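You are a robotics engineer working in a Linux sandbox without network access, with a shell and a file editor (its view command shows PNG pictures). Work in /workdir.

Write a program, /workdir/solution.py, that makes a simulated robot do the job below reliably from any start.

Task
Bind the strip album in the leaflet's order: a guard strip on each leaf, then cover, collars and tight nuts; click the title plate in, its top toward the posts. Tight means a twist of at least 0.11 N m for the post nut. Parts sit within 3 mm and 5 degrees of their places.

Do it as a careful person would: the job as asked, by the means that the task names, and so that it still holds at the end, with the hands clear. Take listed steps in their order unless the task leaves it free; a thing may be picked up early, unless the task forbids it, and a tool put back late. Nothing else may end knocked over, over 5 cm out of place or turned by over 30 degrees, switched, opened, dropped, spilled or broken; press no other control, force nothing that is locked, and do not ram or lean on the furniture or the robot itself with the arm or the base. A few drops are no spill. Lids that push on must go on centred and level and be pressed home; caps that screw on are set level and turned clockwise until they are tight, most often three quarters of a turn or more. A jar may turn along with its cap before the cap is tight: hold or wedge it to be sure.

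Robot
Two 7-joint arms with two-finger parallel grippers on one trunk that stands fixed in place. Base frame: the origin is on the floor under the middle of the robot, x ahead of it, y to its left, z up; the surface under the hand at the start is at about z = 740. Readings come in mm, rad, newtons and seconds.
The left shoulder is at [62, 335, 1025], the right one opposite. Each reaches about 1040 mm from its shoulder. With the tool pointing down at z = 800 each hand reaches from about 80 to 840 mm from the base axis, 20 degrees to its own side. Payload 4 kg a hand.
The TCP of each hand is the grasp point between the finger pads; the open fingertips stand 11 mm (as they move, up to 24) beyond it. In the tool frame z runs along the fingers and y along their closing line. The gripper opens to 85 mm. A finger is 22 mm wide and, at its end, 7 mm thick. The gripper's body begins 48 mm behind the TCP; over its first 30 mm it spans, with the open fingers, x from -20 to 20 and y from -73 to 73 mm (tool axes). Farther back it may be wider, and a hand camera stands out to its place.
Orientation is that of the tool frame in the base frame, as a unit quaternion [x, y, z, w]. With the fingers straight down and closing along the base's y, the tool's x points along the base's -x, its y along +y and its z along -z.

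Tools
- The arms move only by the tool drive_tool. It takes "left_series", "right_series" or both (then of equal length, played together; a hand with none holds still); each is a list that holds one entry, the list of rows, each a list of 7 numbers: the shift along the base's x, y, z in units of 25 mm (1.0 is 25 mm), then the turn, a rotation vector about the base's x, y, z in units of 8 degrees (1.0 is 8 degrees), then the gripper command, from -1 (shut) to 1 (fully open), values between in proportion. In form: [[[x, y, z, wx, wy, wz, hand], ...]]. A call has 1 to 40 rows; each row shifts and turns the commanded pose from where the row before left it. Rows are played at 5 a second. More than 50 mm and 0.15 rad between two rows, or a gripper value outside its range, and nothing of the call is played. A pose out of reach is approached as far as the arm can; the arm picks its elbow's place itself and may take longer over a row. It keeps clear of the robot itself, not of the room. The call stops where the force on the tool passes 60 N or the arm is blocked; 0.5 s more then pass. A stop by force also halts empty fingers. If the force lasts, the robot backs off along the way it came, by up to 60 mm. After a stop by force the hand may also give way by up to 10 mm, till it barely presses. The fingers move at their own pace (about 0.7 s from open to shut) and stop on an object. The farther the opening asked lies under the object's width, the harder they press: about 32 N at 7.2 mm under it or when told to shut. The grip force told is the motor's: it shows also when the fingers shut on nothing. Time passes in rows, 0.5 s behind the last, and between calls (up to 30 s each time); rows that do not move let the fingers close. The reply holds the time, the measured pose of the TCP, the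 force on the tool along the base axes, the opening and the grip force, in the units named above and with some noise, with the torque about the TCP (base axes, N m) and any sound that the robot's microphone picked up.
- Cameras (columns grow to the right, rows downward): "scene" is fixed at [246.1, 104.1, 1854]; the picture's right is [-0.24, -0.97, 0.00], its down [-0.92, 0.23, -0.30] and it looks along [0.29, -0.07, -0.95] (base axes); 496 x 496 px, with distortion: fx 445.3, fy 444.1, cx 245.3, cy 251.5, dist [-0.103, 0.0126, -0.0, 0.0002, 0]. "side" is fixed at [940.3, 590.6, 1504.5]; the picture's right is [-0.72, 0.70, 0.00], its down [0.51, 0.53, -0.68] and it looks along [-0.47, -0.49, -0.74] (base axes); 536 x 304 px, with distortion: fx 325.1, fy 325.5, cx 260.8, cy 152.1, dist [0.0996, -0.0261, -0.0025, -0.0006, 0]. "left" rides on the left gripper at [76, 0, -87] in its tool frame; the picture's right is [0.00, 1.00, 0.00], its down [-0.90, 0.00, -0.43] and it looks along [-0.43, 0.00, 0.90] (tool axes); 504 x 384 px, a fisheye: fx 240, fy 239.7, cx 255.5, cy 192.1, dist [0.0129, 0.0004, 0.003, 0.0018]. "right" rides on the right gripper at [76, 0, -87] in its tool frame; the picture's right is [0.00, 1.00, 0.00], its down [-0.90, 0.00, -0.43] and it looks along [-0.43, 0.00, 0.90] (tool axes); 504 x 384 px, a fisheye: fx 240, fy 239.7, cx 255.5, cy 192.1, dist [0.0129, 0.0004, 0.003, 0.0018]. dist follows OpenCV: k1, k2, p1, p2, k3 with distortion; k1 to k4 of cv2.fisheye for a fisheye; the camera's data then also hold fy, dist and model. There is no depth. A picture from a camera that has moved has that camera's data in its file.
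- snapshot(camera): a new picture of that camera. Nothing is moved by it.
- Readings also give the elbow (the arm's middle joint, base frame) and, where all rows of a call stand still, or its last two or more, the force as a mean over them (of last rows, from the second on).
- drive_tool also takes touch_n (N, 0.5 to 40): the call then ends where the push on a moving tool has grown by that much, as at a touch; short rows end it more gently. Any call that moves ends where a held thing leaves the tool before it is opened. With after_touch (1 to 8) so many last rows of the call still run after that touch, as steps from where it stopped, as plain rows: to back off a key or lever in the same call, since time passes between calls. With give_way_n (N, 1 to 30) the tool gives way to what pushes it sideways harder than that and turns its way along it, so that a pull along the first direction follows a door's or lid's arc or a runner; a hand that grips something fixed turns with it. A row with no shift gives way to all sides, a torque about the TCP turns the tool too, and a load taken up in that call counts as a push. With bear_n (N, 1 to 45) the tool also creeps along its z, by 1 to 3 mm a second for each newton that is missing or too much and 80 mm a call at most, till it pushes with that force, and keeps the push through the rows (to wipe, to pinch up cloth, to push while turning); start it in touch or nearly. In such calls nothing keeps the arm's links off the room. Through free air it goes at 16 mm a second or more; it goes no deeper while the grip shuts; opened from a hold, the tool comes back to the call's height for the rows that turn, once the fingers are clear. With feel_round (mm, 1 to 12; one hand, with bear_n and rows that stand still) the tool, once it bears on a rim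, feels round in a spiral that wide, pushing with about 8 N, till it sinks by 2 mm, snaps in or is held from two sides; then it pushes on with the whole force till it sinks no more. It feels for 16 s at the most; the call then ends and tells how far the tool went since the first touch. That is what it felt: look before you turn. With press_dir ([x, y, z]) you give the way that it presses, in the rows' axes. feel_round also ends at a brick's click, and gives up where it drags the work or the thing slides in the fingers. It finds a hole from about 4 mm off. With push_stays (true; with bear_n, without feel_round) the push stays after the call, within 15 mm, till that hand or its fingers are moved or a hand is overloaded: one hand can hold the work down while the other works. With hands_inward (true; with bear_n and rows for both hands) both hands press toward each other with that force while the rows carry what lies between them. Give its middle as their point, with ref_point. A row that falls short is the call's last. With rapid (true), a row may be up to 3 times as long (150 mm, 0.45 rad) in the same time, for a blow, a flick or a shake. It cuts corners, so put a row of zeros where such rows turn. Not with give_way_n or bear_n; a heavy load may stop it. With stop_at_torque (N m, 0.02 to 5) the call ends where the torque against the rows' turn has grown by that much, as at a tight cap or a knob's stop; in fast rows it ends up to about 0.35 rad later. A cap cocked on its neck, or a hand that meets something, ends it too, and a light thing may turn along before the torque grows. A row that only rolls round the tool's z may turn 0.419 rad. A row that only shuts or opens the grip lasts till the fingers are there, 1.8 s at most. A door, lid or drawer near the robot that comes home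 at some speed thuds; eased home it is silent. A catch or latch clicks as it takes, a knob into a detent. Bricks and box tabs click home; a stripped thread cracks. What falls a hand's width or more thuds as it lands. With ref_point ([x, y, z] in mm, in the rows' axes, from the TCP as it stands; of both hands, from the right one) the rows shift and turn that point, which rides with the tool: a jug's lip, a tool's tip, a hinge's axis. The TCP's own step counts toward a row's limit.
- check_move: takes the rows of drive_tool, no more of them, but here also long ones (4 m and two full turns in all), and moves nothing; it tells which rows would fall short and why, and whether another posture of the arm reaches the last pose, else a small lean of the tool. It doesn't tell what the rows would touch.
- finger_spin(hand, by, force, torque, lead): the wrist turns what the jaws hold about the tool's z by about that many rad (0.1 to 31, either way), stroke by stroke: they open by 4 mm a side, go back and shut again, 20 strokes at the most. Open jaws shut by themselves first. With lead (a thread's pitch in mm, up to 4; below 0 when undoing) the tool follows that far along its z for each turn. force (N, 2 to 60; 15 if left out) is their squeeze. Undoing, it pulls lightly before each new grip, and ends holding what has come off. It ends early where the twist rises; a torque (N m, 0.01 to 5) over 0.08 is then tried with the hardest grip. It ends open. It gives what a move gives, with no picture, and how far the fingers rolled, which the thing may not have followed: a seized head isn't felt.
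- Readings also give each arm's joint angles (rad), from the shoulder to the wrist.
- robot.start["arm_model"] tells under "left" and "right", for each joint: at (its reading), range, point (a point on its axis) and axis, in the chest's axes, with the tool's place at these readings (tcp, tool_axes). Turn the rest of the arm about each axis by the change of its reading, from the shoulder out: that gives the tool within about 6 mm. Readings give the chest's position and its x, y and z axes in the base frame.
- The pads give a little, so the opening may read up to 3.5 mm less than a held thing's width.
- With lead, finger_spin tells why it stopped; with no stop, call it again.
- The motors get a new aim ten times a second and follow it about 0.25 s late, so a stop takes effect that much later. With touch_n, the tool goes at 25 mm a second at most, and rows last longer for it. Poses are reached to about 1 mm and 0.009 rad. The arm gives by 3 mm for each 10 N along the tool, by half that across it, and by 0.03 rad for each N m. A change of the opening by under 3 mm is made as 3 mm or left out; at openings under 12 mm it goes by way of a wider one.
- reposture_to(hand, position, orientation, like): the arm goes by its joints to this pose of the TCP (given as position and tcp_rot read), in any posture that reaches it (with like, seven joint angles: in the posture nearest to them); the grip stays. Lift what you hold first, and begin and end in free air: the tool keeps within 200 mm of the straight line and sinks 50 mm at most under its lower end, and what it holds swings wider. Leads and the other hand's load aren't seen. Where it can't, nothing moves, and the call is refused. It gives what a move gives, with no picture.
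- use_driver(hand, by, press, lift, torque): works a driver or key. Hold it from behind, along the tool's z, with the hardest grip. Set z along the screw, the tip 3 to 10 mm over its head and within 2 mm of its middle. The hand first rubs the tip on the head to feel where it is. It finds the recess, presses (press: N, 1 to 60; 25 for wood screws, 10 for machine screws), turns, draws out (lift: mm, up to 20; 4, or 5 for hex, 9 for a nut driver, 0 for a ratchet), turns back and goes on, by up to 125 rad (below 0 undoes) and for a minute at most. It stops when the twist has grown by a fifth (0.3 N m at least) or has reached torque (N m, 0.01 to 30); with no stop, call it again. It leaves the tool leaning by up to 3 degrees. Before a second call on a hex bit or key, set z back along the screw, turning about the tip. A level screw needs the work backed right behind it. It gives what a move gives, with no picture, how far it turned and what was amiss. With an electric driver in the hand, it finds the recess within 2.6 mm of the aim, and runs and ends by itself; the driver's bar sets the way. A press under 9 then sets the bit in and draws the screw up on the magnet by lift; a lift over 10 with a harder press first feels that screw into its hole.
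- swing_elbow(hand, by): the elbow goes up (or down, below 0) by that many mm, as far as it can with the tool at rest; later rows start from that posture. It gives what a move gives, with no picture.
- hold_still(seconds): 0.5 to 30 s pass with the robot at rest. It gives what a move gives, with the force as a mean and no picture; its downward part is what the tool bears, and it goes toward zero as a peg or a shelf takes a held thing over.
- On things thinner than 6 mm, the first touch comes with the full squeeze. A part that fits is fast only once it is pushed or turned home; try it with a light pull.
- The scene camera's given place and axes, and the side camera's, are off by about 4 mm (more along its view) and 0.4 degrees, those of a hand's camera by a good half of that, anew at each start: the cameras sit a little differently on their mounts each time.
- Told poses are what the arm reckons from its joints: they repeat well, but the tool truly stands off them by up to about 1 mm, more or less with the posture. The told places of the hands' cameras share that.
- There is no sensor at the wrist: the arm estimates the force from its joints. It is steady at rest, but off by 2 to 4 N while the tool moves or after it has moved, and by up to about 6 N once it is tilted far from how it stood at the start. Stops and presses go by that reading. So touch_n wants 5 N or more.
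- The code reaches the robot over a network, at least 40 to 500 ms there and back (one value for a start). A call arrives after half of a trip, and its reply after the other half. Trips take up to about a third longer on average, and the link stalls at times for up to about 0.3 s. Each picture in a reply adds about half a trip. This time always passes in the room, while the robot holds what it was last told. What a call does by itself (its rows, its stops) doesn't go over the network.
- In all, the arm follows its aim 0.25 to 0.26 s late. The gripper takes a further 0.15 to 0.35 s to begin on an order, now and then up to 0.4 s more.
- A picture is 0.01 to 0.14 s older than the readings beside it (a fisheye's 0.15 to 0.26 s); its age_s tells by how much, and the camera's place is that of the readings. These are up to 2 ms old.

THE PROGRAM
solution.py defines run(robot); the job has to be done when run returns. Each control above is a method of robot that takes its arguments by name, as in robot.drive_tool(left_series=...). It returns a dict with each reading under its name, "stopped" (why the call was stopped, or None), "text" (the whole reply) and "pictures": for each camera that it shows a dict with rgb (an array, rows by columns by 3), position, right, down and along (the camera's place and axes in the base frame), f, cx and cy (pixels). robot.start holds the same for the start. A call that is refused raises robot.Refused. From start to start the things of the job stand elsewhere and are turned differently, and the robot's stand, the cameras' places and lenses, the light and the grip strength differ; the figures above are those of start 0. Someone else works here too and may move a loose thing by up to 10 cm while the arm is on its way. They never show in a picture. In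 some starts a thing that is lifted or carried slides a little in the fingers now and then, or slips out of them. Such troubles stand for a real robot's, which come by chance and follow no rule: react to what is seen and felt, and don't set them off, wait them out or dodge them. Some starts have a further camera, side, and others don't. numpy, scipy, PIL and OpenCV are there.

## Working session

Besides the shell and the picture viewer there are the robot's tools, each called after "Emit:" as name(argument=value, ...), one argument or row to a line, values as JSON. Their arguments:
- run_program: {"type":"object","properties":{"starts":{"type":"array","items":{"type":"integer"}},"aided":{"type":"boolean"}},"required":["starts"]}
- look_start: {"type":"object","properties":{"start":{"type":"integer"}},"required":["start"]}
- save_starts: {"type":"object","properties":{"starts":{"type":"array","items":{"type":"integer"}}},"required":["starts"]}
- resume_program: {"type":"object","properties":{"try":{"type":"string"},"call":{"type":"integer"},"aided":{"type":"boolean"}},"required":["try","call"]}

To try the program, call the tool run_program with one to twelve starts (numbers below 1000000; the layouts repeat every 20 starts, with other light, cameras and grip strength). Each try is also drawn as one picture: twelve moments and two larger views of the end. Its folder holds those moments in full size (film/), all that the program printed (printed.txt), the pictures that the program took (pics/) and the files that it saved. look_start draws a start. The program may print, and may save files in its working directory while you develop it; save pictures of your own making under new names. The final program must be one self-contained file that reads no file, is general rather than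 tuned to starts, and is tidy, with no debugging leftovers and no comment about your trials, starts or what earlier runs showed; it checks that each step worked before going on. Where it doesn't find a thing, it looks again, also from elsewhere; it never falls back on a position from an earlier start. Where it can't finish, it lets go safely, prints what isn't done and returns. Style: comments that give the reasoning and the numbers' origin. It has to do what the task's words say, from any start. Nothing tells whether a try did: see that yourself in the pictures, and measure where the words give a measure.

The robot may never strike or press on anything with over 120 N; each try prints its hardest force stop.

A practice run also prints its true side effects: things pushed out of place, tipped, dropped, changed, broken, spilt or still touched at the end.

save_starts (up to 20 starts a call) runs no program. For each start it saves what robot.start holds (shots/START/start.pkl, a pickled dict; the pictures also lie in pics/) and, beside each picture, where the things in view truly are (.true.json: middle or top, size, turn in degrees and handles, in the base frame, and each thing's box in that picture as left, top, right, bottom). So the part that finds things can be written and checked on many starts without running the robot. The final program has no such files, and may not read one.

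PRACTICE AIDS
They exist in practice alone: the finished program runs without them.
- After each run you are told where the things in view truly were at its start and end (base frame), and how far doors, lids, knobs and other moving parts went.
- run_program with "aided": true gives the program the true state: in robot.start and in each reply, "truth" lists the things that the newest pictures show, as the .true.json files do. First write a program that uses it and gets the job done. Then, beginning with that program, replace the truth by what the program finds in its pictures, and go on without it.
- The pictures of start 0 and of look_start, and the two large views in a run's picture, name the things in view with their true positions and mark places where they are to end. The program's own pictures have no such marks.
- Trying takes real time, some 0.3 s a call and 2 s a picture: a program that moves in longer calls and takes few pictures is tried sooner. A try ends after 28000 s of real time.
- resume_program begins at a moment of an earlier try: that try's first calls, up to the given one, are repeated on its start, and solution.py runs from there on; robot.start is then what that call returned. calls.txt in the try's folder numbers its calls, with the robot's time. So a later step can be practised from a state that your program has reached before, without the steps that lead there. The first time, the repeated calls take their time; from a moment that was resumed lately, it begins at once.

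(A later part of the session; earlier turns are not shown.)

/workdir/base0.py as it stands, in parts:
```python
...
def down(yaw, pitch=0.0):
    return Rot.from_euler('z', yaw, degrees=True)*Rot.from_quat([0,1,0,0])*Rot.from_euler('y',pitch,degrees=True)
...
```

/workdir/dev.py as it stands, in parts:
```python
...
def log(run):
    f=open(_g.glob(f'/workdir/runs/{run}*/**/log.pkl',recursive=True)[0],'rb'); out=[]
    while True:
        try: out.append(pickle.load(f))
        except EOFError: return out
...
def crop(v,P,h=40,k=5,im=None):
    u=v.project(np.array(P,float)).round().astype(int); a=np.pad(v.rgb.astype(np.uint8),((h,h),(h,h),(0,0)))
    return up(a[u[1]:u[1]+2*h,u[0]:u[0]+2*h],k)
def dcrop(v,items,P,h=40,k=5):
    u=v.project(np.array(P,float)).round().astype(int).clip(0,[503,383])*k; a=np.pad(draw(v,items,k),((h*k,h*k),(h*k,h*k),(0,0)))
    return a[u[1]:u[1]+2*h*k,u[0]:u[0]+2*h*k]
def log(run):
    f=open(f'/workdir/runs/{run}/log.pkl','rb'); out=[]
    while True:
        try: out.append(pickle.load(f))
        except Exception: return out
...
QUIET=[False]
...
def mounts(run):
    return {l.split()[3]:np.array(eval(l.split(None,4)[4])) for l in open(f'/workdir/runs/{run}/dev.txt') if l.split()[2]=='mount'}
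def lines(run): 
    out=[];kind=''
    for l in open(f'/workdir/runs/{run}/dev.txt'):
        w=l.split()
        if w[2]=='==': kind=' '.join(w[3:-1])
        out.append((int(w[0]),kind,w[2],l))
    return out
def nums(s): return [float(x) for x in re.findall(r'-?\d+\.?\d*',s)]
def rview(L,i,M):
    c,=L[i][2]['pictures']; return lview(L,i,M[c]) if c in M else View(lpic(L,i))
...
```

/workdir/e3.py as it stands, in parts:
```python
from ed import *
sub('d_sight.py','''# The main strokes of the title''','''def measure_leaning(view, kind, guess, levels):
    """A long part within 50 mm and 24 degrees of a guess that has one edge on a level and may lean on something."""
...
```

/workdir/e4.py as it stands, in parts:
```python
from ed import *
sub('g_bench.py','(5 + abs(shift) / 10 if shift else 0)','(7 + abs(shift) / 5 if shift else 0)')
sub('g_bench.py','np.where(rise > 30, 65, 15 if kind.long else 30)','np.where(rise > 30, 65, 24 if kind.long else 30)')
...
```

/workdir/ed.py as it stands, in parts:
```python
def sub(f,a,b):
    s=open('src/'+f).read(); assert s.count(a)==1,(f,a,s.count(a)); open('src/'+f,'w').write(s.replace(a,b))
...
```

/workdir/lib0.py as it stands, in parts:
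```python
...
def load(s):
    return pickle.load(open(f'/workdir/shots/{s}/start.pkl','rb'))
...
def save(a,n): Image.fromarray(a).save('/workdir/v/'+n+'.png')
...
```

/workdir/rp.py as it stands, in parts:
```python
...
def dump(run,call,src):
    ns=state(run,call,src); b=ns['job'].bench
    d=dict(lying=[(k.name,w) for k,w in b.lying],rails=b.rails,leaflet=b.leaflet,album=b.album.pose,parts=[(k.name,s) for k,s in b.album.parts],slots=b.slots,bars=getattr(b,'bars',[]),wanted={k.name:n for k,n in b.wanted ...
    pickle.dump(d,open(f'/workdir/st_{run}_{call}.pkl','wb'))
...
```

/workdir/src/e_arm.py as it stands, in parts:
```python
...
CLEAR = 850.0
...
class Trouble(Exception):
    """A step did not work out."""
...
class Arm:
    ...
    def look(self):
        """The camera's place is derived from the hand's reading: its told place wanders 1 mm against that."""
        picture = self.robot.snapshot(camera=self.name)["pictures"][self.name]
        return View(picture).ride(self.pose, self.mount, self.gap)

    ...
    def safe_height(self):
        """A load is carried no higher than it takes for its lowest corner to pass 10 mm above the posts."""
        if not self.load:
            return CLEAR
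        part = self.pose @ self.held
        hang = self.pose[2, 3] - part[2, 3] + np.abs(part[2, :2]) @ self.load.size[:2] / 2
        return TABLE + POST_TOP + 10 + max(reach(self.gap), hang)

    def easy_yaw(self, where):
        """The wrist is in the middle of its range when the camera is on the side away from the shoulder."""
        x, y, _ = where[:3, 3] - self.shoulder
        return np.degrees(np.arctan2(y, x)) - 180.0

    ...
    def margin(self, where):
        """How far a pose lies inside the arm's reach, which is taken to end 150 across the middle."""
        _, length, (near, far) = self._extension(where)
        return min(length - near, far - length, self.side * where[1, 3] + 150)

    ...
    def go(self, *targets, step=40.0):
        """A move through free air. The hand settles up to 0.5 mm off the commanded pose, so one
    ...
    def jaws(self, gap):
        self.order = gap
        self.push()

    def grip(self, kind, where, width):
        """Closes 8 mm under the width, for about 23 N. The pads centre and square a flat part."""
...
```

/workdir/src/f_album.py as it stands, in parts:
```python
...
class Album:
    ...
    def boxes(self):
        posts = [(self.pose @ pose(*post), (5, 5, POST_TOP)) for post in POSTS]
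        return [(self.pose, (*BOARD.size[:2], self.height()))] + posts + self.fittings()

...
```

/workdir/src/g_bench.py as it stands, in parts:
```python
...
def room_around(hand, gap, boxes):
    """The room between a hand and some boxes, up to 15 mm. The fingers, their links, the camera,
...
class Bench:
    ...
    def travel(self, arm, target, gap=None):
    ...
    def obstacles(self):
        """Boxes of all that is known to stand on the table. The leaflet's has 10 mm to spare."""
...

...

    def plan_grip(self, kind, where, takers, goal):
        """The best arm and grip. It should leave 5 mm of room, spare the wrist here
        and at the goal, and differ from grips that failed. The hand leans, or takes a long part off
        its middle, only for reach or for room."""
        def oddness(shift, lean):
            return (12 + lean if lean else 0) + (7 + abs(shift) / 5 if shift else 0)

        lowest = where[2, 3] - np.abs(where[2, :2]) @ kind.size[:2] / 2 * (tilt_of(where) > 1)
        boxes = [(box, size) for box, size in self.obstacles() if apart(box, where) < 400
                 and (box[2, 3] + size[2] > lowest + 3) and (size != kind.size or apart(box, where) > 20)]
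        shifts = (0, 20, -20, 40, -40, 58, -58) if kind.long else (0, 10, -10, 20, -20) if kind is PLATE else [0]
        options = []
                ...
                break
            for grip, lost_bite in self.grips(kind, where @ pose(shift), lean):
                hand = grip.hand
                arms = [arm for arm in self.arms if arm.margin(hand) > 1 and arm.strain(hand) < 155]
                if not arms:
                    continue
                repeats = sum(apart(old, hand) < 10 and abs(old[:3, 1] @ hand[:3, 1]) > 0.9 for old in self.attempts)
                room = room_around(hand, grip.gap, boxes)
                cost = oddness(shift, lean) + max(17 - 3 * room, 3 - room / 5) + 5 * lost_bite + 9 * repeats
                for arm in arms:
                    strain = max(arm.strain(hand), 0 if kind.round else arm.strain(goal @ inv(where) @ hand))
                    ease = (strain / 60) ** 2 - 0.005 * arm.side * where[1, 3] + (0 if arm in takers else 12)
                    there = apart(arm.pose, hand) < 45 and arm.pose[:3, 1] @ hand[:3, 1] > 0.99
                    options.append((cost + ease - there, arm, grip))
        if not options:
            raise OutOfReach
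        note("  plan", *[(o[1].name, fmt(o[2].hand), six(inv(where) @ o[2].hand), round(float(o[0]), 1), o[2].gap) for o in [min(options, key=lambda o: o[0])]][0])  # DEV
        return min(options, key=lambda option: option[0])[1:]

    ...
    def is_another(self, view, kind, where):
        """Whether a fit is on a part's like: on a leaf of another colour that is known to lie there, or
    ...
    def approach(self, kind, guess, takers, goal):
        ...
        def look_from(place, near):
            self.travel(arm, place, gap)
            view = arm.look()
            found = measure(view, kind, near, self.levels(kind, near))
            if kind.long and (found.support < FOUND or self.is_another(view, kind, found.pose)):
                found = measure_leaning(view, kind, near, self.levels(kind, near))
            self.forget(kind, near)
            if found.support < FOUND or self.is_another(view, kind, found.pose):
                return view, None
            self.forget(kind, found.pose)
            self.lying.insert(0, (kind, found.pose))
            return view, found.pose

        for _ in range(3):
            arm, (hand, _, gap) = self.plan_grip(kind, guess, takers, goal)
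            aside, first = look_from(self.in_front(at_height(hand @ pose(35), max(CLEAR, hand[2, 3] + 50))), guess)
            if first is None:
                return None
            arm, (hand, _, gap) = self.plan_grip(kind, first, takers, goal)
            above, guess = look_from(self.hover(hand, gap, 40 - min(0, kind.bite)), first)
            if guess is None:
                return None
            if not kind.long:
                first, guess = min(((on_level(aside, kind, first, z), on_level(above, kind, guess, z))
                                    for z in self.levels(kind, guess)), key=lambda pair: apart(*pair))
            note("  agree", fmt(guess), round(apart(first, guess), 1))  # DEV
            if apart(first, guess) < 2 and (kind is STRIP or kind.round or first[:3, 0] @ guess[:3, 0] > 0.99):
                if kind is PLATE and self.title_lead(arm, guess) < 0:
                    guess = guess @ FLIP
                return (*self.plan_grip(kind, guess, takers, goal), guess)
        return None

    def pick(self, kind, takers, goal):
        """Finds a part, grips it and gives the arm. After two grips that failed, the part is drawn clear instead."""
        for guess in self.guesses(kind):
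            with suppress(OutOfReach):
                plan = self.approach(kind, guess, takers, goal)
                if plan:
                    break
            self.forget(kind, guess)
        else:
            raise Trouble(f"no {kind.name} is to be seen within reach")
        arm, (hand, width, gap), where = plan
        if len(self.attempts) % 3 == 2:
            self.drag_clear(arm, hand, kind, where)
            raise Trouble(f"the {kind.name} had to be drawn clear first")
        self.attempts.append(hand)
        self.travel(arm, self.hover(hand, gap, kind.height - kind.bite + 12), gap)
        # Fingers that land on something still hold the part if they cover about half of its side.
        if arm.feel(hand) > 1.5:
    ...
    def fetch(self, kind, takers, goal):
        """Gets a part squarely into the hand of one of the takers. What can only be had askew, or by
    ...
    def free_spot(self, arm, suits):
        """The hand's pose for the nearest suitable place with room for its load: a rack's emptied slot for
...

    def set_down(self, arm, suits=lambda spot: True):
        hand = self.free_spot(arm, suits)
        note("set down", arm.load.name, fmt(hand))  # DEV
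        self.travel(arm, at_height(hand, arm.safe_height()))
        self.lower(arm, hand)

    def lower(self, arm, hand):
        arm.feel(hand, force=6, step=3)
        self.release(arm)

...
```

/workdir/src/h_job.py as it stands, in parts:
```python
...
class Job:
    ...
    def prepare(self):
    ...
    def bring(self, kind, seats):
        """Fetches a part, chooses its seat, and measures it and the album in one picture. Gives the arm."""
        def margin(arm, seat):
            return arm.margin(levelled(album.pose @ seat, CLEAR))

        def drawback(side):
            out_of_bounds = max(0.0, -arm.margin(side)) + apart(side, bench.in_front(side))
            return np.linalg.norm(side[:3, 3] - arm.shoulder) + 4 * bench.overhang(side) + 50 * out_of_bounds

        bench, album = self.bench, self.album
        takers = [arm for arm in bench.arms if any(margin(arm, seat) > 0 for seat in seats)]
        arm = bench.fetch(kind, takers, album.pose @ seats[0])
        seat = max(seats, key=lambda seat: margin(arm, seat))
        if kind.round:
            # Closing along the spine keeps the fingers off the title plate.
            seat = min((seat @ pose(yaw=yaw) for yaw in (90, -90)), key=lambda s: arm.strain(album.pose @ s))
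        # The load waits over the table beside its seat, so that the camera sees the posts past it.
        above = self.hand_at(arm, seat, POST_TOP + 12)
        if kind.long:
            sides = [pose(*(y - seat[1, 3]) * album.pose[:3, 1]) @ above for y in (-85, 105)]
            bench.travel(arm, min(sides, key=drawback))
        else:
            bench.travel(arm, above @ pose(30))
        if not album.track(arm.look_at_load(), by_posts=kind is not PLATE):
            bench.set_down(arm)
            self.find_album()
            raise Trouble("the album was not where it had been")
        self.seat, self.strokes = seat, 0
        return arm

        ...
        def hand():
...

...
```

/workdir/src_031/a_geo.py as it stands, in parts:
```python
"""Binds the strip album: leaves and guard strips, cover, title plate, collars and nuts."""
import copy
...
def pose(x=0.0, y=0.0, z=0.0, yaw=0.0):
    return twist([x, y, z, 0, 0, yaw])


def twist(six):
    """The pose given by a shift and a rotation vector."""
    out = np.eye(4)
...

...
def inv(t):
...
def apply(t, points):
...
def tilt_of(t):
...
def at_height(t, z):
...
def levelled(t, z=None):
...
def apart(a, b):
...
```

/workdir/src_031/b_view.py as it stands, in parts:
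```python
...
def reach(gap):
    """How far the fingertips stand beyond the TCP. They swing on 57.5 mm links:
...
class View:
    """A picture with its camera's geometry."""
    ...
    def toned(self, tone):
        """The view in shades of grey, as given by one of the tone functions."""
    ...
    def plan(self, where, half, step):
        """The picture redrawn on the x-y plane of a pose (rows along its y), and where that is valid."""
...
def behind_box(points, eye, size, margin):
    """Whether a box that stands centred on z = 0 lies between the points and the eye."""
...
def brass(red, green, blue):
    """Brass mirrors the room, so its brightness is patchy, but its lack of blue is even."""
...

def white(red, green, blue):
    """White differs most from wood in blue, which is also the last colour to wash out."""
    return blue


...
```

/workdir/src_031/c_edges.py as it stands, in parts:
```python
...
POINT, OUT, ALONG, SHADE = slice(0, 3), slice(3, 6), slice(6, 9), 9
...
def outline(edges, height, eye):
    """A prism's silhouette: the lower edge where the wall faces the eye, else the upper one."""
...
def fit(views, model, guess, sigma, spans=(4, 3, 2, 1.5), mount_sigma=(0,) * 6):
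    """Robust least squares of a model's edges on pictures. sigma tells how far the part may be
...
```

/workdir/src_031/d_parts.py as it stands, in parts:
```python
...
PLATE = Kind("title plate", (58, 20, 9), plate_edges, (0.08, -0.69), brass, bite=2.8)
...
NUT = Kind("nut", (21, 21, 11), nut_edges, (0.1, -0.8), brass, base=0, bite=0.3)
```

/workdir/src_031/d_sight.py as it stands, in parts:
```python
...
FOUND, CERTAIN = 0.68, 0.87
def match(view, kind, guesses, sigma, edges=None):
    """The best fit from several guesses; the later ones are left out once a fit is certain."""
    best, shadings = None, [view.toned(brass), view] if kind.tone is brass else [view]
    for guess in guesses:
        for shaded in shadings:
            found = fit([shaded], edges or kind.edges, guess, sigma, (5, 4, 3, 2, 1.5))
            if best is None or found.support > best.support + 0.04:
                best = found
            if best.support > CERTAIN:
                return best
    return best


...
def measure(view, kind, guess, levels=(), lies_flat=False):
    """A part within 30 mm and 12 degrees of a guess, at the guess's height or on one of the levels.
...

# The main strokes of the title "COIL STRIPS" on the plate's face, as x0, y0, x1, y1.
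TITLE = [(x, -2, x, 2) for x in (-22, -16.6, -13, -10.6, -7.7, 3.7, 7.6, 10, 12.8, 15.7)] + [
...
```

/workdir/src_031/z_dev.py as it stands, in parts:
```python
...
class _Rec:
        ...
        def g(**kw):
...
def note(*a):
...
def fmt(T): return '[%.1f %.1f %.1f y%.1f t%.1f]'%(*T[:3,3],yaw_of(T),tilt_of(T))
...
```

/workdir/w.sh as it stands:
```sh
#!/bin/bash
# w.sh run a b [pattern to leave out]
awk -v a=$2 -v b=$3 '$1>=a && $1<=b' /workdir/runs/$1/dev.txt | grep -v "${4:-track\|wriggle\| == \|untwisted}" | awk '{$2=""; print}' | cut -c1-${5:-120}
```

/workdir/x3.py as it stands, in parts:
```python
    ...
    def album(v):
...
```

View /workdir/v/s.png

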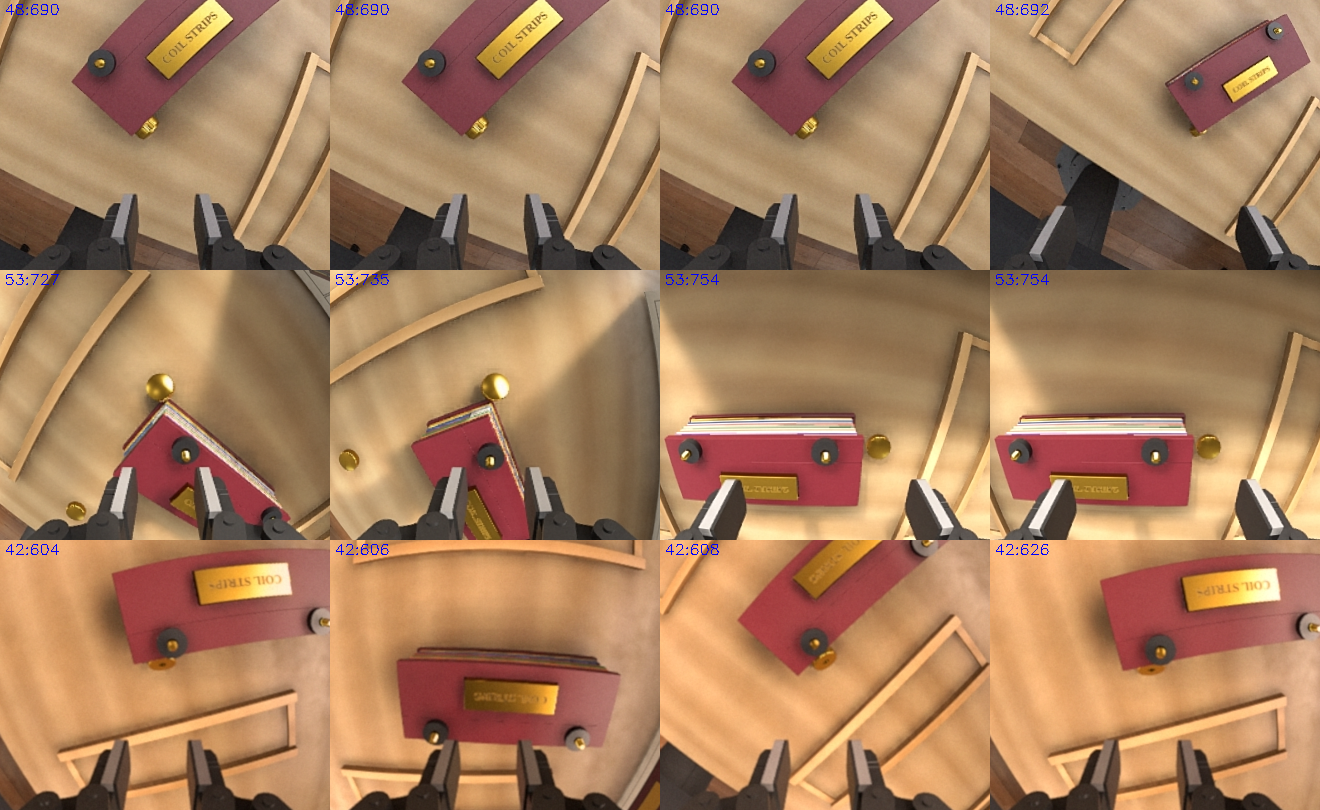

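```bash
cd /workdir && cat > t52.py <<'E'
from dev import *
ims=[];run='031_start53'; L=log(run); M=mounts(run)
for i,p in ((774,(593.4,-72.8)),(776,(593.4,-72.8)),(797,(450.8,84.1)),(800,(593.4,-72.8))):
    v=rview(L,i,M); T=pose(*p,740); f=measure(v,NUT,T,[740,750])
    ims.append(np.vstack([crop(v,apply(T,(0,0,6)),28,5),crop(v.toned(brass),apply(T,(0,0,6)),28,5),dcrop(v,[(nut_edges,f.pose)],apply(T,(0,0,6)),28,5)]))
    print([round(fit([w],nut_edges,f.pose,[3,3,.3,0,0,0],(5,4,3,2,1.5)).support,2) for w in (v.toned(brass),v)])
save(np.hstack(ims),'a')
E
python t52.py; ./w.sh 031_start53 800 860 'track\|wriggle\| == \|untwisted\|plan' 150;  ./w.sh 031_start48 655 682 'track\|wriggle\| == \|untwisted' 150
```

```text
  measure nut [593.41 -72.72 739.98 yaw -0.00 tilt 0.00] 0.62 40
[np.float64(0.55), np.float64(0.35)]
  measure nut [594.07 -72.91 740.00 yaw -0.00 tilt 0.00] 0.38 40
[np.float64(0.38), np.float64(0.15)]
  measure nut [450.75 84.12 740.00 yaw -0.00 tilt 0.00] 0.62 40
[np.float64(0.62), np.float64(0.2)]
  measure nut [593.57 -72.51 739.98 yaw -0.00 tilt 0.00] 0.6 40
[np.float64(0.57), np.float64(0.4)]
800  measure nut [593.5 -72.5 740.0 y-0.0 t0.0] 0.57 40
801  astray right [-1.1 -1. -0.4 -0.1 -0.1 0.1]
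816  survey nut [(0.93, '[450.0 87.5 740.0 y-0.0 t0.0]'), (0.84, '[592.5 -77.5 740.0 y-0.0 t0.0]'), (0.25, '[722.5 -500.0 740.0 y-0.0 t0.0]'), (0.12, 
818  measure nut [450.4 84.2 740.0 y-0.0 t0.0] 0.6 40
821  measure nut [593.4 -72.2 740.0 y-0.0 t0.0] 0.62 40
823  measure nut [698.6 -488.3 740.0 y-0.0 t0.0] 0.38 40
826  measure nut [593.8 112.9 740.0 y-0.0 t0.0] 0.12 40
826  TROUBLE no nut is to be seen within reach
826  FAILED nut
842  survey nut [(0.87, '[447.5 85.0 740.0 y-0.0 t0.0]'), (0.81, '[587.5 -70.0 740.0 y-0.0 t0.0]'), (0.37, '[890.0 -255.0 740.0 y-0.0 t0.0]')]
844  measure nut [450.7 83.7 740.0 y-0.0 t0.0] 0.7 40
846  measure nut [450.6 84.7 740.0 y-0.0 t0.0] 0.88 40
846  agree [450.6 84.7 740.0 y-0.0 t0.0] 1.1
848  feel left [0.4 -0.7 -0.1 -0.1 -0.1 0.1] False
849  grip left nut 20.8 [-0.3 -0.0 -24.8 0.0 0.0 0.0]
851  load [-0.3 -0.1 0.0 -0.0 -0.0 -0.0] 1.0 20.8
851  measure cover [585.7 24.8 784.2 y-85.8 t0.0] 1.0 156
852  DROP nut 13 16
852  TROUBLE the nut is not in the fingers
856  measure cover [586.2 25.2 784.0 y-86.0 t0.0] 0.83 144
856  rise nut [0.0 -0.3 4.7 0.0 0.0 0.0] 0.88
856  OK nut 1
856  DONE
656  feel right [0.3 -0.0 -0.4 -0.1 0.0 0.2] False
657  grip right nut 20.8 [-0.2 -0.0 -24.4 0.0 0.0 0.0]
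658  DROP nut 12 15
658  TROUBLE the nut is not in the fingers
659  plan left [513.4 18.7 815.6 y162.2 t0.0] [0.0 0.0 24.6 -0.0 -0.0 -90.0] 22.2 31.0
662  measure nut [512.4 18.3 791.0 y-107.8 t0.0] 0.92 40
662  plan left [512.4 18.3 815.6 y162.2 t0.0] [0.0 0.0 24.6 -0.0 -0.0 -90.0] 19.4 31.0
664  measure nut [511.9 18.6 791.0 y-107.8 t0.0] 0.92 40
664  agree [511.9 18.6 791.0 y-107.8 t0.0] 0.6
664  plan left [511.9 18.6 815.6 y162.2 t0.0] [0.0 0.0 24.6 -0.0 -0.0 -90.0] 19.7 31.0
666  feel left [-0.2 0.4 3.3 -0.3 0.2 -0.0] False
666  TROUBLE something is in the way of the nut
666  plan left [511.9 18.6 815.6 y117.2 t0.0] [0.0 -0.0 24.6 -0.0 -0.0 -135.0] 20.4 31.0
668  measure nut [512.3 18.6 791.0 y-107.8 t0.0] 0.82 40
668  plan left [512.3 18.6 815.6 y117.2 t0.0] [0.0 0.0 24.6 -0.0 -0.0 -135.0] 20.4 31.0
670  measure nut [512.1 19.4 791.0 y-107.8 t0.0] 0.8 40
670  agree [512.1 19.4 791.0 y-107.8 t0.0] 0.8
670  plan left [512.1 19.4 815.6 y117.2 t0.0] [0.0 0.0 24.6 -0.0 -0.0 -135.0] 21.3 31.0
672  feel left [-0.4 -0.9 3.3 -0.2 0.1 0.0] False
672  TROUBLE something is in the way of the nut
672  plan right [512.1 19.4 815.6 y-107.8 t0.0] [0.0 0.0 24.6 0.0 0.0 0.0] 21.4 31.0
675  measure nut [512.4 17.7 791.0 y-107.8 t0.0] 0.88 40
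675  plan right [512.4 17.7 815.6 y-167.8 t0.0] [0.0 0.0 24.6 0.0 0.0 -60.0] 22.4 31.0
677  measure nut [511.7 18.0 791.0 y-107.8 t0.0] 0.92 40
677  agree [511.7 18.0 791.0 y-107.8 t0.0] 0.7
677  plan right [511.7 18.0 815.6 y-152.8 t0.0] [0.0 0.0 24.6 0.0 0.0 -45.0] 20.4 31.0
677  drag [42.0 0.0 0.0 0.0 0.0 0.0] [0. 0. 0.]
679  feel right [-0.4 -0.2 65.9 -0.1 0.0 -0.1] True
682  feel right [-0.5 0.2 66.2 0.1 -0.2 -0.1] True
```

View /workdir/v/a.png

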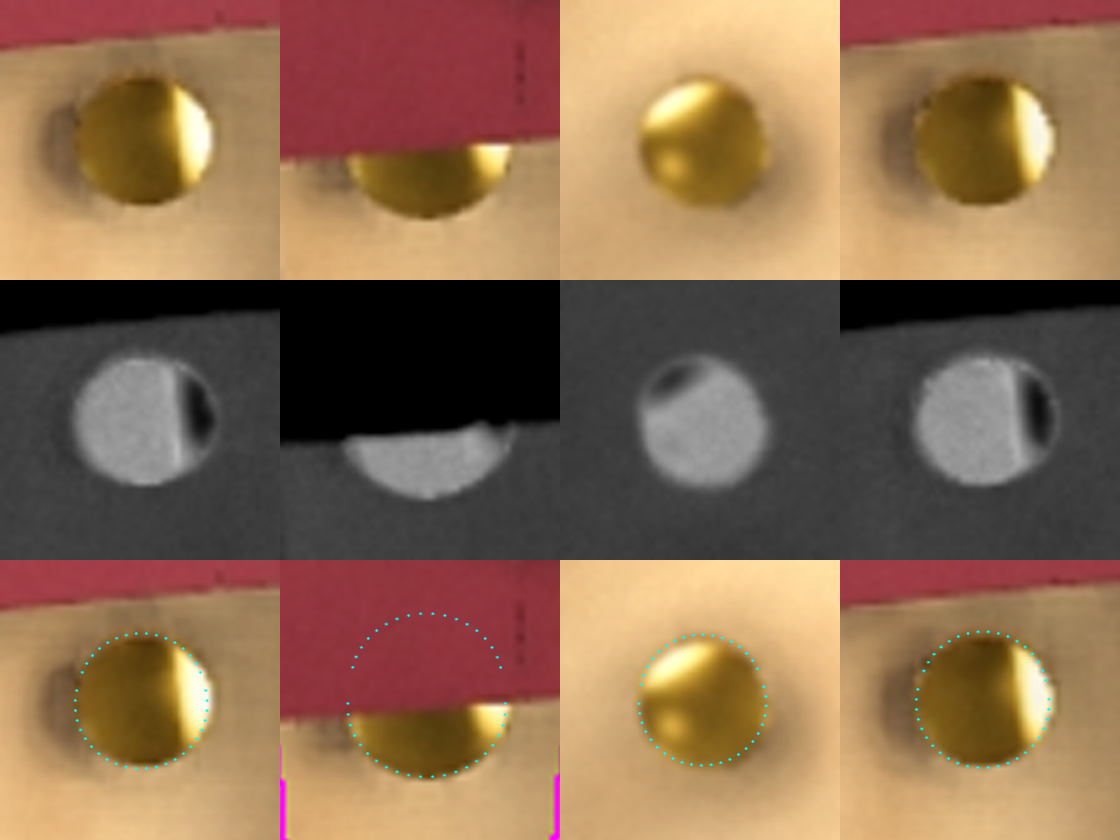

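```bash
cd /workdir && cat > t53.py <<'E'
from dev import *
import glob,pickle,os
QUIET[0]=True
if not os.path.exists('nutviews2.pkl'):
    out=[]
    for d in sorted(glob.glob('runs/023_*')+glob.glob('runs/031_*')+glob.glob('runs/021_*')):
        run=d[5:]; L=log(run); M=mounts(run); ls=lines(run)
        for j,(i,k,w,l) in enumerate(ls):
            if k=='nut' and L[i][0]=='snapshot':
                if w=='measure' and ' nut ' in l:
                    n=nums(l.split('nut')[1]); v=rview(L,i,M); T=pose(*n[:3]); s=n[5]
                elif w=='load':
                    v=rview(L,i,M); T=v.hand@pose(z=-24.6); s=nums(l.split(']')[1])[0]
                else: continue
                v.rgb=v.rgb.astype(np.uint8); out.append((w,run,i,v.__dict__,T,s))
    pickle.dump(out,open('nutviews2.pkl','wb'))
out=pickle.load(open('nutviews2.pkl','rb'))
def hole(view,nut):
    face=cv2.GaussianBlur(view.plan(nut@pose(z=10),(9,9),0.5)[0][...,:2].mean(2),(0,0),1.5)
    circle=cv2.circle(np.zeros((19,19),np.uint8),(9,9),9,1)
    return (1-face/cv2.erode(face,circle))[12:-12,12:-12].max()
def gleam(r,g,b): return np.maximum(brass(r,g,b),np.minimum(170,6*(g-220)))
res=[];H=[]
for w,run,i,d,T,s in out:
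    v=View.__new__(View); v.__dict__=d; v.rgb=v.rgb.astype(np.float32)
    if w=='load': H.append((round(float(hole(v,T)),2),run[2:],i,s))
    else:
        F=[fit([x],nut_edges,T,[3,3,.3,0,0,0],(5,4,3,2,1.5)) for x in (v.toned(brass),v,v.toned(gleam))]
        res.append((s,run[2:],i,[round(float(f.support),2) for f in F],round(float(apart(F[0].pose,F[2].pose)),1)))
print(len(H)); print(sorted(H)[::-1][:20])
res.sort(); print(len(res))
for r in res[:64]: print(*r)
E
python t53.py
```

```text
117
[(0.9, '1_start51', 524, 1.0), (0.86, '1_start43', 600, 1.0), (0.86, '1_start42', 543, 1.0), (0.84, '1_start55', 590, 1.0), (0.79, '1_start53', 697, 0.85), (0.75, '1_start42', 540, 1.0), (0.67, '1_start55', 588, 0.92), (0.66, '1_start53', 695, 0.92), (0.65, '1_start43', 598, 1.0), (0.63, '1_start53', 663, 0.92), (0.61, '1_start53', 665, 1.0), (0.59, '1_start42', 574, 1.0), (0.51, '1_start42', 572, 1.0), (0.37, '1_start51', 522, 0.83), (0.0, '3_start4', 473, 1.0), (-0.0, '1_start51', 585, 1.0), (-0.0, '1_start171', 423, 1.0), (-0.0, '1_start116', 411, 0.92), (-0.01, '3_start4', 401, 1.0), (-0.01, '3_start17', 487, 1.0)]
286
0.0 1_start42 525 [0.0, 0.0, 0.0] 0.0
0.0 1_start55 604 [0.0, 0.0, 0.0] 0.0
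0.0 1_start55 622 [0.0, 0.0, 0.0] 0.0
0.12 1_start10 484 [0.17, 0.12, 0.17] 0.0
0.12 1_start10 607 [0.12, 0.12, 0.12] 0.0
0.12 1_start10 740 [0.12, 0.12, 0.12] 0.0
0.12 1_start10 848 [0.12, 0.15, 0.12] 0.0
0.12 1_start53 826 [0.12, 0.12, 0.12] 0.0
0.15 1_start10 652 [0.15, 0.12, 0.15] 0.0
0.15 1_start10 675 [0.12, 0.15, 0.12] 0.0
0.15 1_start10 712 [0.15, 0.12, 0.15] 0.0
0.15 1_start10 875 [0.12, 0.12, 0.12] 0.0
0.15 1_start10 920 [0.12, 0.12, 0.12] 0.0
0.15 1_start56 619 [0.12, 0.17, 0.12] 0.0
0.18 1_start10 518 [0.17, 0.12, 0.17] 0.0
0.18 1_start10 787 [0.1, 0.0, 0.1] 0.0
0.18 1_start10 810 [0.15, 0.12, 0.15] 0.0
0.18 1_start10 943 [0.17, 0.15, 0.17] 0.0
0.2 1_start10 766 [0.2, 0.0, 0.2] 0.0
0.2 1_start10 946 [0.15, 0.2, 0.15] 0.0
0.22 1_start10 678 [0.15, 0.17, 0.15] 0.0
0.22 1_start10 807 [0.23, 0.23, 0.23] 0.0
0.25 1_start10 813 [0.25, 0.17, 0.25] 0.0
0.25 1_start51 627 [0.12, 0.28, 0.12] 0.0
0.25 1_start51 648 [0.25, 0.15, 0.25] 0.0
0.28 1_start10 769 [0.23, 0.23, 0.23] 0.0
0.28 1_start51 609 [0.3, 0.15, 0.25] 1.5
0.3 1_start10 634 [0.3, 0.0, 0.3] 0.0
0.3 1_start10 672 [0.2, 0.28, 0.2] 0.0
0.3 1_start10 737 [0.28, 0.23, 0.28] 0.0
0.3 1_start43 690 [0.25, 0.15, 0.25] 0.0
0.3 1_start51 597 [0.28, 0.12, 0.33] 2.3
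0.3 1_start52 781 [0.28, 0.18, 0.28] 0.0
0.3 1_start53 648 [0.28, 0.33, 0.28] 0.0
0.32 1_start10 604 [0.33, 0.17, 0.33] 0.0
0.32 1_start10 764 [0.33, 0.23, 0.33] 0.0
0.32 1_start10 872 [0.23, 0.33, 0.23] 0.0
0.32 1_start10 899 [0.33, 0.25, 0.33] 0.0
0.32 1_start43 621 [0.28, 0.25, 0.28] 0.0
0.32 1_start48 698 [0.25, 0.3, 0.23] 0.2
0.32 1_start48 722 [0.2, 0.33, 0.25] 1.4
0.32 1_start53 766 [0.33, 0.12, 0.33] 0.2
0.35 1_start10 632 [0.33, 0.28, 0.33] 0.0
0.35 1_start10 789 [0.35, 0.3, 0.35] 0.1
0.35 1_start10 852 [0.35, 0.35, 0.35] 0.0
0.35 1_start10 901 [0.35, 0.0, 0.35] 0.0
0.35 1_start10 940 [0.25, 0.35, 0.25] 0.0
0.35 1_start42 606 [0.35, 0.28, 0.35] 0.0
0.35 1_start49 624 [0.4, 0.23, 0.4] 0.0
0.35 1_start51 555 [0.35, 0.28, 0.35] 0.0
0.38 1_start51 558 [0.38, 0.25, 0.25] 1.5
0.38 1_start53 718 [0.38, 0.28, 0.35] 0.1
0.38 1_start53 776 [0.38, 0.2, 0.45] 0.3
0.38 1_start53 779 [0.4, 0.17, 0.4] 0.0
0.38 1_start53 823 [0.35, 0.33, 0.35] 0.0
0.4 1_start10 680 [0.38, 0.33, 0.38] 0.0
0.4 1_start10 903 [0.38, 0.33, 0.38] 0.0
0.4 1_start10 948 [0.38, 0.35, 0.38] 0.0
0.4 1_start42 604 [0.38, 0.15, 0.38] 0.0
0.4 1_start48 690 [0.4, 0.33, 0.4] 0.0
0.4 1_start48 700 [0.4, 0.33, 0.4] 0.0
0.4 1_start48 703 [0.28, 0.3, 0.28] 0.0
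0.4 1_start48 779 [0.47, 0.23, 0.5] 0.1
0.4 1_start51 546 [0.38, 0.4, 0.38] 0.0
```

```bash
cd /workdir && sed -i 's/res\[:64\]/res[76:125]/; s/^print(len(H)).*//' t53.py && python t53.py
```

```text
286
0.5 1_start10 654 [0.5, 0.3, 0.45] 0.1
0.5 1_start10 714 [0.47, 0.3, 0.4] 0.1
0.5 1_start10 922 [0.47, 0.3, 0.47] 0.1
0.5 1_start42 608 [0.38, 0.15, 0.38] 0.0
0.57 1_start53 800 [0.55, 0.4, 0.88] 0.4
0.6 1_start53 797 [0.62, 0.17, 0.72] 1.3
0.6 1_start53 818 [0.6, 0.2, 0.88] 0.6
0.62 1_start53 821 [0.6, 0.57, 0.82] 0.3
0.65 1_start42 683 [0.6, 0.68, 0.6] 0.1
0.68 1_start10 761 [0.68, 0.45, 0.68] 0.1
0.68 1_start51 646 [0.5, 0.68, 0.88] 0.2
0.68 1_start53 620 [0.68, 0.2, 0.68] 0.0
0.68 1_start53 628 [0.65, 0.15, 0.62] 0.2
0.68 1_start56 602 [0.68, 0.2, 0.78] 0.7
0.68 3_start14 469 [0.62, 0.42, 0.72] 0.2
0.68 3_start18 453 [0.7, 0.57, 0.7] 0.0
0.7 1_start10 586 [0.72, 0.68, 0.72] 0.0
0.7 1_start42 666 [0.62, 0.7, 0.75] 2.3
0.7 1_start51 606 [0.72, 0.7, 0.88] 0.7
0.7 1_start53 735 [0.68, 0.72, 0.72] 1.5
0.7 1_start53 774 [0.62, 0.38, 0.75] 0.1
0.7 1_start53 844 [0.68, 0.17, 0.82] 0.6
0.7 1_start56 631 [0.57, 0.7, 0.82] 0.1
0.72 1_start10 629 [0.72, 0.47, 0.68] 0.2
0.72 1_start43 632 [0.72, 0.35, 0.72] 0.0
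0.72 1_start53 727 [0.72, 0.4, 0.68] 1.4
0.72 1_start53 737 [0.8, 0.5, 0.72] 1.0
0.72 1_start56 639 [0.53, 0.72, 0.75] 0.9
0.72 3_start122 404 [0.72, 0.28, 0.75] 0.6
0.72 3_start129 401 [0.72, 0.28, 0.72] 0.0
0.72 3_start14 399 [0.72, 0.4, 0.72] 0.0
0.72 3_start14 477 [0.75, 0.42, 0.78] 0.0
0.72 3_start18 464 [0.72, 0.6, 0.72] 0.0
0.75 1_start10 500 [0.8, 0.53, 0.78] 0.2
0.75 1_start116 402 [0.82, 0.4, 0.78] 1.0
0.75 1_start171 498 [0.75, 0.4, 0.85] 0.2
0.75 1_start19 392 [0.75, 0.35, 0.75] 0.0
0.75 1_start43 593 [0.75, 0.7, 0.75] 0.0
0.75 1_start51 644 [0.75, 0.57, 0.82] 0.1
0.75 1_start56 610 [0.75, 0.25, 0.82] 1.1
0.75 1_start56 633 [0.55, 0.7, 0.62] 0.6
0.75 3_start116 404 [0.75, 0.6, 0.82] 0.1
0.75 3_start129 471 [0.75, 0.3, 0.75] 0.0
0.78 1_start19 394 [0.82, 0.5, 0.9] 0.2
0.78 1_start43 575 [0.8, 0.6, 0.8] 0.0
0.78 1_start43 638 [0.75, 0.5, 0.72] 0.0
0.78 1_start48 762 [0.8, 0.65, 0.78] 0.1
0.78 1_start48 782 [0.57, 0.78, 0.88] 0.7
0.78 1_start52 790 [0.8, 0.4, 0.78] 0.0
```

```bash
cd /workdir && cat > t54.py <<'E'
from dev import *
import pickle,glob
out=pickle.load(open('nutviews2.pkl','rb')); ims=[]
def gleam(r,g,b): return np.maximum(brass(r,g,b),np.minimum(170,6*(g-220)))
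for w,run,i,d,T,s in out:
    if w=='measure' and (run[2:],i) in (('1_start42',683),('1_start10',761),('1_start53',620),('1_start53',628),('3_start18',453),('3_start129',401),('3_start14',399)):
        v=View.__new__(View); v.__dict__=d; v.rgb=v.rgb.astype(np.float32); P=apply(T,(0,0,6))
        a=crop(v,P,20,5).copy(); cv2.putText(a,f'{run[2:]}:{i}',(2,12),0,0.45,(0,0,255),1)
        ims.append(np.vstack([a,dcrop(v.toned(gleam),[(nut_edges,T)],P,20,5)]))
save(np.hstack(ims),'a')
for kind in ('collar','title plate','guard strip','cover'):
    S=[]
    for d in sorted(glob.glob('runs/023_*')+glob.glob('runs/031_*')+glob.glob('runs/021_*')):
        S+=[nums(l.split(']')[1])[0] for i,k,w,l in lines(d[5:]) if k==kind and w=='measure' and kind in l]
    print(kind,dict(zip(np.arange(.3,1.01,.05).round(2).tolist(),np.histogram(S,np.arange(.299,1.06,.05))[0].tolist())))
E
python t54.py
```

```text
collar {0.3: 1, 0.35: 0, 0.4: 1, 0.45: 0, 0.5: 0, 0.55: 0, 0.6: 1, 0.65: 0, 0.7: 0, 0.75: 2, 0.8: 2, 0.85: 5, 0.9: 52, 0.95: 48, 1.0: 44}
title plate {0.3: 0, 0.35: 0, 0.4: 1, 0.45: 0, 0.5: 0, 0.55: 0, 0.6: 0, 0.65: 0, 0.7: 0, 0.75: 6, 0.8: 9, 0.85: 12, 0.9: 40, 0.95: 25, 1.0: 4}
guard strip {0.3: 2, 0.35: 3, 0.4: 5, 0.45: 2, 0.5: 0, 0.55: 3, 0.6: 2, 0.65: 0, 0.7: 3, 0.75: 1, 0.8: 0, 0.85: 7, 0.9: 141, 0.95: 369, 1.0: 139}
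cover {0.3: 10, 0.35: 3, 0.4: 4, 0.45: 0, 0.5: 6, 0.55: 5, 0.6: 19, 0.65: 7, 0.7: 2, 0.75: 1, 0.8: 3, 0.85: 27, 0.9: 68, 0.95: 15, 1.0: 0}
```

View /workdir/v/a.png

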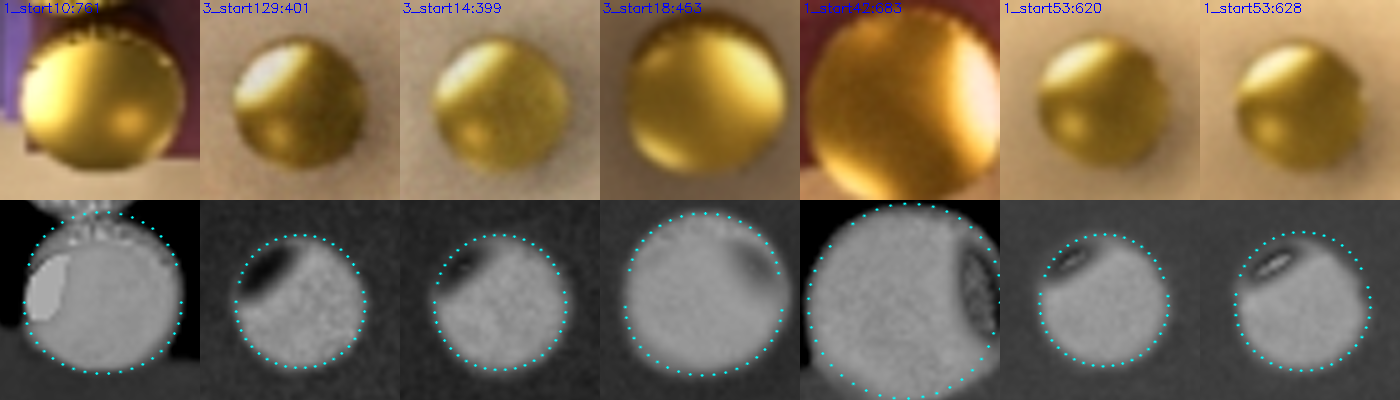

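```bash
cd /workdir && cat > t55.py <<'E'
from dev import *
import pickle,glob
QUIET[0]=True
out=pickle.load(open('nutviews2.pkl','rb'))
def G(k,m,cap=160):
    return lambda r,g,b: np.minimum(cap,brass(r,g,b)+k*np.maximum(0,g-cv2.medianBlur(g.astype(np.uint8),75)-m))
def B(k,m,cap=160):
    return lambda r,g,b: np.minimum(cap,brass(r,g,b)+k*np.maximum(0,b-cv2.medianBlur(b.astype(np.uint8),75)-m))
def ratio(r,g,b): return 80+ (g-cv2.medianBlur(g.astype(np.uint8),75))*0+ 0*r
tones=[brass,G(2,0),G(3,5),G(4,10),G(3,5,255),B(2,0),B(3,10)]
res=[]
for w,run,i,d,T,s in out:
    if w=='measure':
        v=View.__new__(View); v.__dict__=d; v.rgb=v.rgb.astype(np.float32)
        F=[fit([v.toned(t)],nut_edges,T,[3,3,.3,0,0,0],(5,4,3,2,1.5)) for t in tones]
        res.append([s]+[f.support for f in F])
res=np.array(res); pos=res[:,0]>0.55
for j in range(1,res.shape[1]):
    m=np.maximum(res[:,0],res[:,j])
    print(j,'alone',np.percentile(res[pos,j],[0,2,5,10,25,50]).round(2),'joint',np.sort(m[pos])[:8].round(2),'neg',np.sort(res[~pos,j])[-4:].round(2))
E
python t55.py
```

```text
1 alone [0.5  0.57 0.62 0.69 0.78 0.86] joint [0.57 0.6  0.62 0.62 0.65 0.68 0.68 0.68] neg [0.48 0.48 0.5  0.5 ]
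2 alone [0.5  0.6  0.7  0.74 0.81 0.88] joint [0.65 0.68 0.68 0.7  0.7  0.7  0.7  0.72] neg [0.42 0.45 0.45 0.52]
3 alone [0.52 0.62 0.68 0.75 0.82 0.88] joint [0.65 0.68 0.68 0.7  0.7  0.7  0.72 0.72] neg [0.45 0.48 0.48 0.55]
4 alone [0.55 0.6  0.68 0.74 0.82 0.9 ] joint [0.65 0.65 0.68 0.68 0.7  0.7  0.7  0.72] neg [0.45 0.48 0.52 0.52]
5 alone [0.42 0.6  0.68 0.72 0.8  0.9 ] joint [0.68 0.68 0.7  0.7  0.7  0.72 0.75 0.75] neg [0.48 0.5  0.52 0.55]
6 alone [0.55 0.6  0.68 0.72 0.8  0.88] joint [0.68 0.68 0.68 0.7  0.7  0.72 0.72 0.72] neg [0.45 0.45 0.45 0.48]
7 alone [0.52 0.62 0.66 0.72 0.8  0.88] joint [0.68 0.68 0.7  0.7  0.72 0.72 0.72 0.72] neg [0.45 0.48 0.5  0.5 ]
```

```bash
cd /workdir && python - <<'E'
from ed import *
sub('b_view.py','''def white(red, green, blue):''','''def gleam(red, green, blue):
    """Brass together with the white glare on it, which has more blue than the surroundings."""
    return np.minimum(160, brass(red, green, blue) + 2 * np.maximum(0, blue - cv2.medianBlur(np.uint8(blue), 75)))


def white(red, green, blue):''')
sub('d_sight.py','''    best, shadings = None, [view.toned(brass), view] if kind.tone is brass else [view]
''','''    best, shadings = None, [view.toned(tone) for tone in {PLATE: [brass], NUT: [brass, gleam]}.get(kind, [])] + [view]
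''')
sub('d_sight.py','''# The main strokes of the title''','''def shows_hole(view, nut):
    """Whether a nut is upside down. Its hole is at least a third darker than any point of a ring
    around it; the sheen of its dome has no such spot."""
    face = cv2.GaussianBlur(view.plan(nut @ pose(z=10), (9, 9), 0.5)[0][..., :2].mean(2), (0, 0), 1.5)
    around = cv2.erode(face, cv2.circle(np.zeros((19, 19), np.uint8), (9, 9), 9, 1))
    return (face < 0.83 * around)[12:-12, 12:-12].any()


# The main strokes of the title''')
sub('g_bench.py','''            if found.support < FOUND or self.is_another(view, kind, found.pose):
                return view, None''','''            # Glare may wipe out a third of a nut's outline.
            if found.support < (0.57 if kind is NUT else FOUND) or self.is_another(view, kind, found.pose):
                return view, None''')
sub('g_bench.py','''        for _ in range(3):
            arm = self.pick(kind, takers, goal)
            leeway = 25 if kind.long and arm.margin(levelled(goal @ inv(arm.held), CLEAR)) > 0 else 7
            if arm in takers and tilt_of(arm.held) < 2 and abs(arm.held[0, 3]) < leeway:
                return arm
            self.set_down(arm, suits)
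        raise Trouble(f"the {kind.name} cannot be gripped squarely")
''','''        for _ in range(3):
            arm = self.pick(kind, takers, goal)
            leeway = 25 if kind.long and arm.margin(levelled(goal @ inv(arm.held), CLEAR)) > 0 else 7
            if kind is NUT and shows_hole(arm.look(), arm.pose @ arm.held):
                self.turn_over(arm)
            elif arm in takers and tilt_of(arm.held) < 2 and abs(arm.held[0, 3]) < leeway:
                return arm
            else:
                self.set_down(arm, suits)
        raise Trouble(f"the {kind.name} cannot be gripped squarely")

    def turn_over(self, arm):
        """Rights a nut that fell on its dome. The table lets the hand pitch from -28 to 62 degrees, so this
        takes two quarter turns; between them the nut stands on its rim, fenced in by the open fingers.
        The hand pitches across the arm, where the wrist never has to pass through its straight posture."""
        def hand(spot, pitch, height=11.0):
            return spot @ twist([0, 0, height, 0, pitch, 0]) @ pose(z=reach(NUT.width) - 2)

        def stances(spot):
            turned = [pose(*spot[:3, 3], arm.easy_yaw(spot) + yaw * arm.side) for yaw in TURNS]
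            return [t for t in turned if all(arm.margin(end) > 30 and room_around(end, 26, self.obstacles()) > 10
                                             for end in (hand(t, -28), hand(t, 62)))]

        spot, pitches = stances(self.set_down(arm, stances))[0], np.linspace(-28, 62, 13)
        self.travel(arm, hand(spot, 0, 25))
        for _ in range(2):
            arm.go(hand(spot, 30), hand(spot, 0), hand(spot, -28), hand(spot, -28, 7))
            arm.jaws(NUT.width - 8)
            note("  turn", arm.gap, arm.joints)  # DEV
            try:
                arm.go(*(hand(spot, pitch, 13) for pitch in pitches), hand(spot, 62))
                note("  turned", arm.gap, arm.joints)  # DEV
            finally:
                arm.jaws(26)
        arm.go(hand(spot, 62, 30), hand(spot, 0, 30))
''')
sub('g_bench.py','''    def set_down(self, arm, suits=lambda spot: True):
        hand = self.free_spot(arm, suits)
        note("set down", arm.load.name, fmt(hand))  # DEV
        self.travel(arm, at_height(hand, arm.safe_height()))
        self.lower(arm, hand)
''','''    def set_down(self, arm, suits=lambda spot: True):
        """Puts the load on a free spot, and gives that spot."""
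        hand = self.free_spot(arm, suits)
        note("set down", arm.load.name, fmt(hand))  # DEV
        self.travel(arm, at_height(hand, arm.safe_height()))
        self.lower(arm, hand)
        return hand @ arm.held
''')
sub('g_bench.py','''                cost = oddness(shift, lean) + max(17 - 3 * room, 3 - room / 5) + 5 * lost_bite + 9 * repeats
''','''                cost = oddness(shift, lean) + max(17 - 3 * room, 3 - room / 5) + 5 * lost_bite + 9 * repeats
                cost += 60 * self.hidden(kind, where, hand @ pose(z=40) @ arms[0].mount)
''')
sub('g_bench.py','''    def plan_grip(self, kind, where, takers, goal):
        """The best arm and grip. It should leave 5 mm of room, spare the wrist here
        and at the goal, and differ from grips that failed. The hand leans, or takes a long part off
        its middle, only for reach or for room."""''','''    def hidden(self, kind, where, camera):
        """The share of a part's outline that the album hides from a camera."""
        if self.album is None:
            return 0.0
        box, size = self.album.boxes()[0]
        return behind_box(apply(inv(box) @ where, kind.contour[:, POINT]), (inv(box) @ camera)[:3, 3], size, 0).mean()

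    def plan_grip(self, kind, where, takers, goal):
        """The best arm and grip. It should leave 5 mm of room, let the camera see the part, spare the wrist
        here and at the goal, and differ from grips that failed. The hand leans, or takes a long part off
        its middle, only for reach or for room."""''')
E
cat > xn.py <<'E'
TURNS=(-75,75)
LAST=170
def experiment(job):
    global TURNS
    b=job.bench; job.prepare(); goal=job.album.pose@pose(50,20,58)
    if int(R.start['pictures']['scene']['f']*10)%2: TURNS=(75,-75)
    note('TURNS',TURNS)
    arm=b.fetch(NUT,b.arms,goal); b.turn_over(arm); note('FLIPPED')
    TURNS=TURNS[::-1]
    arm=b.fetch(NUT,b.arms,goal); note('GOT'); b.set_down(arm); note('DONE')
E
./x.sh < xn.py
```

```text
1858 solution.py
```

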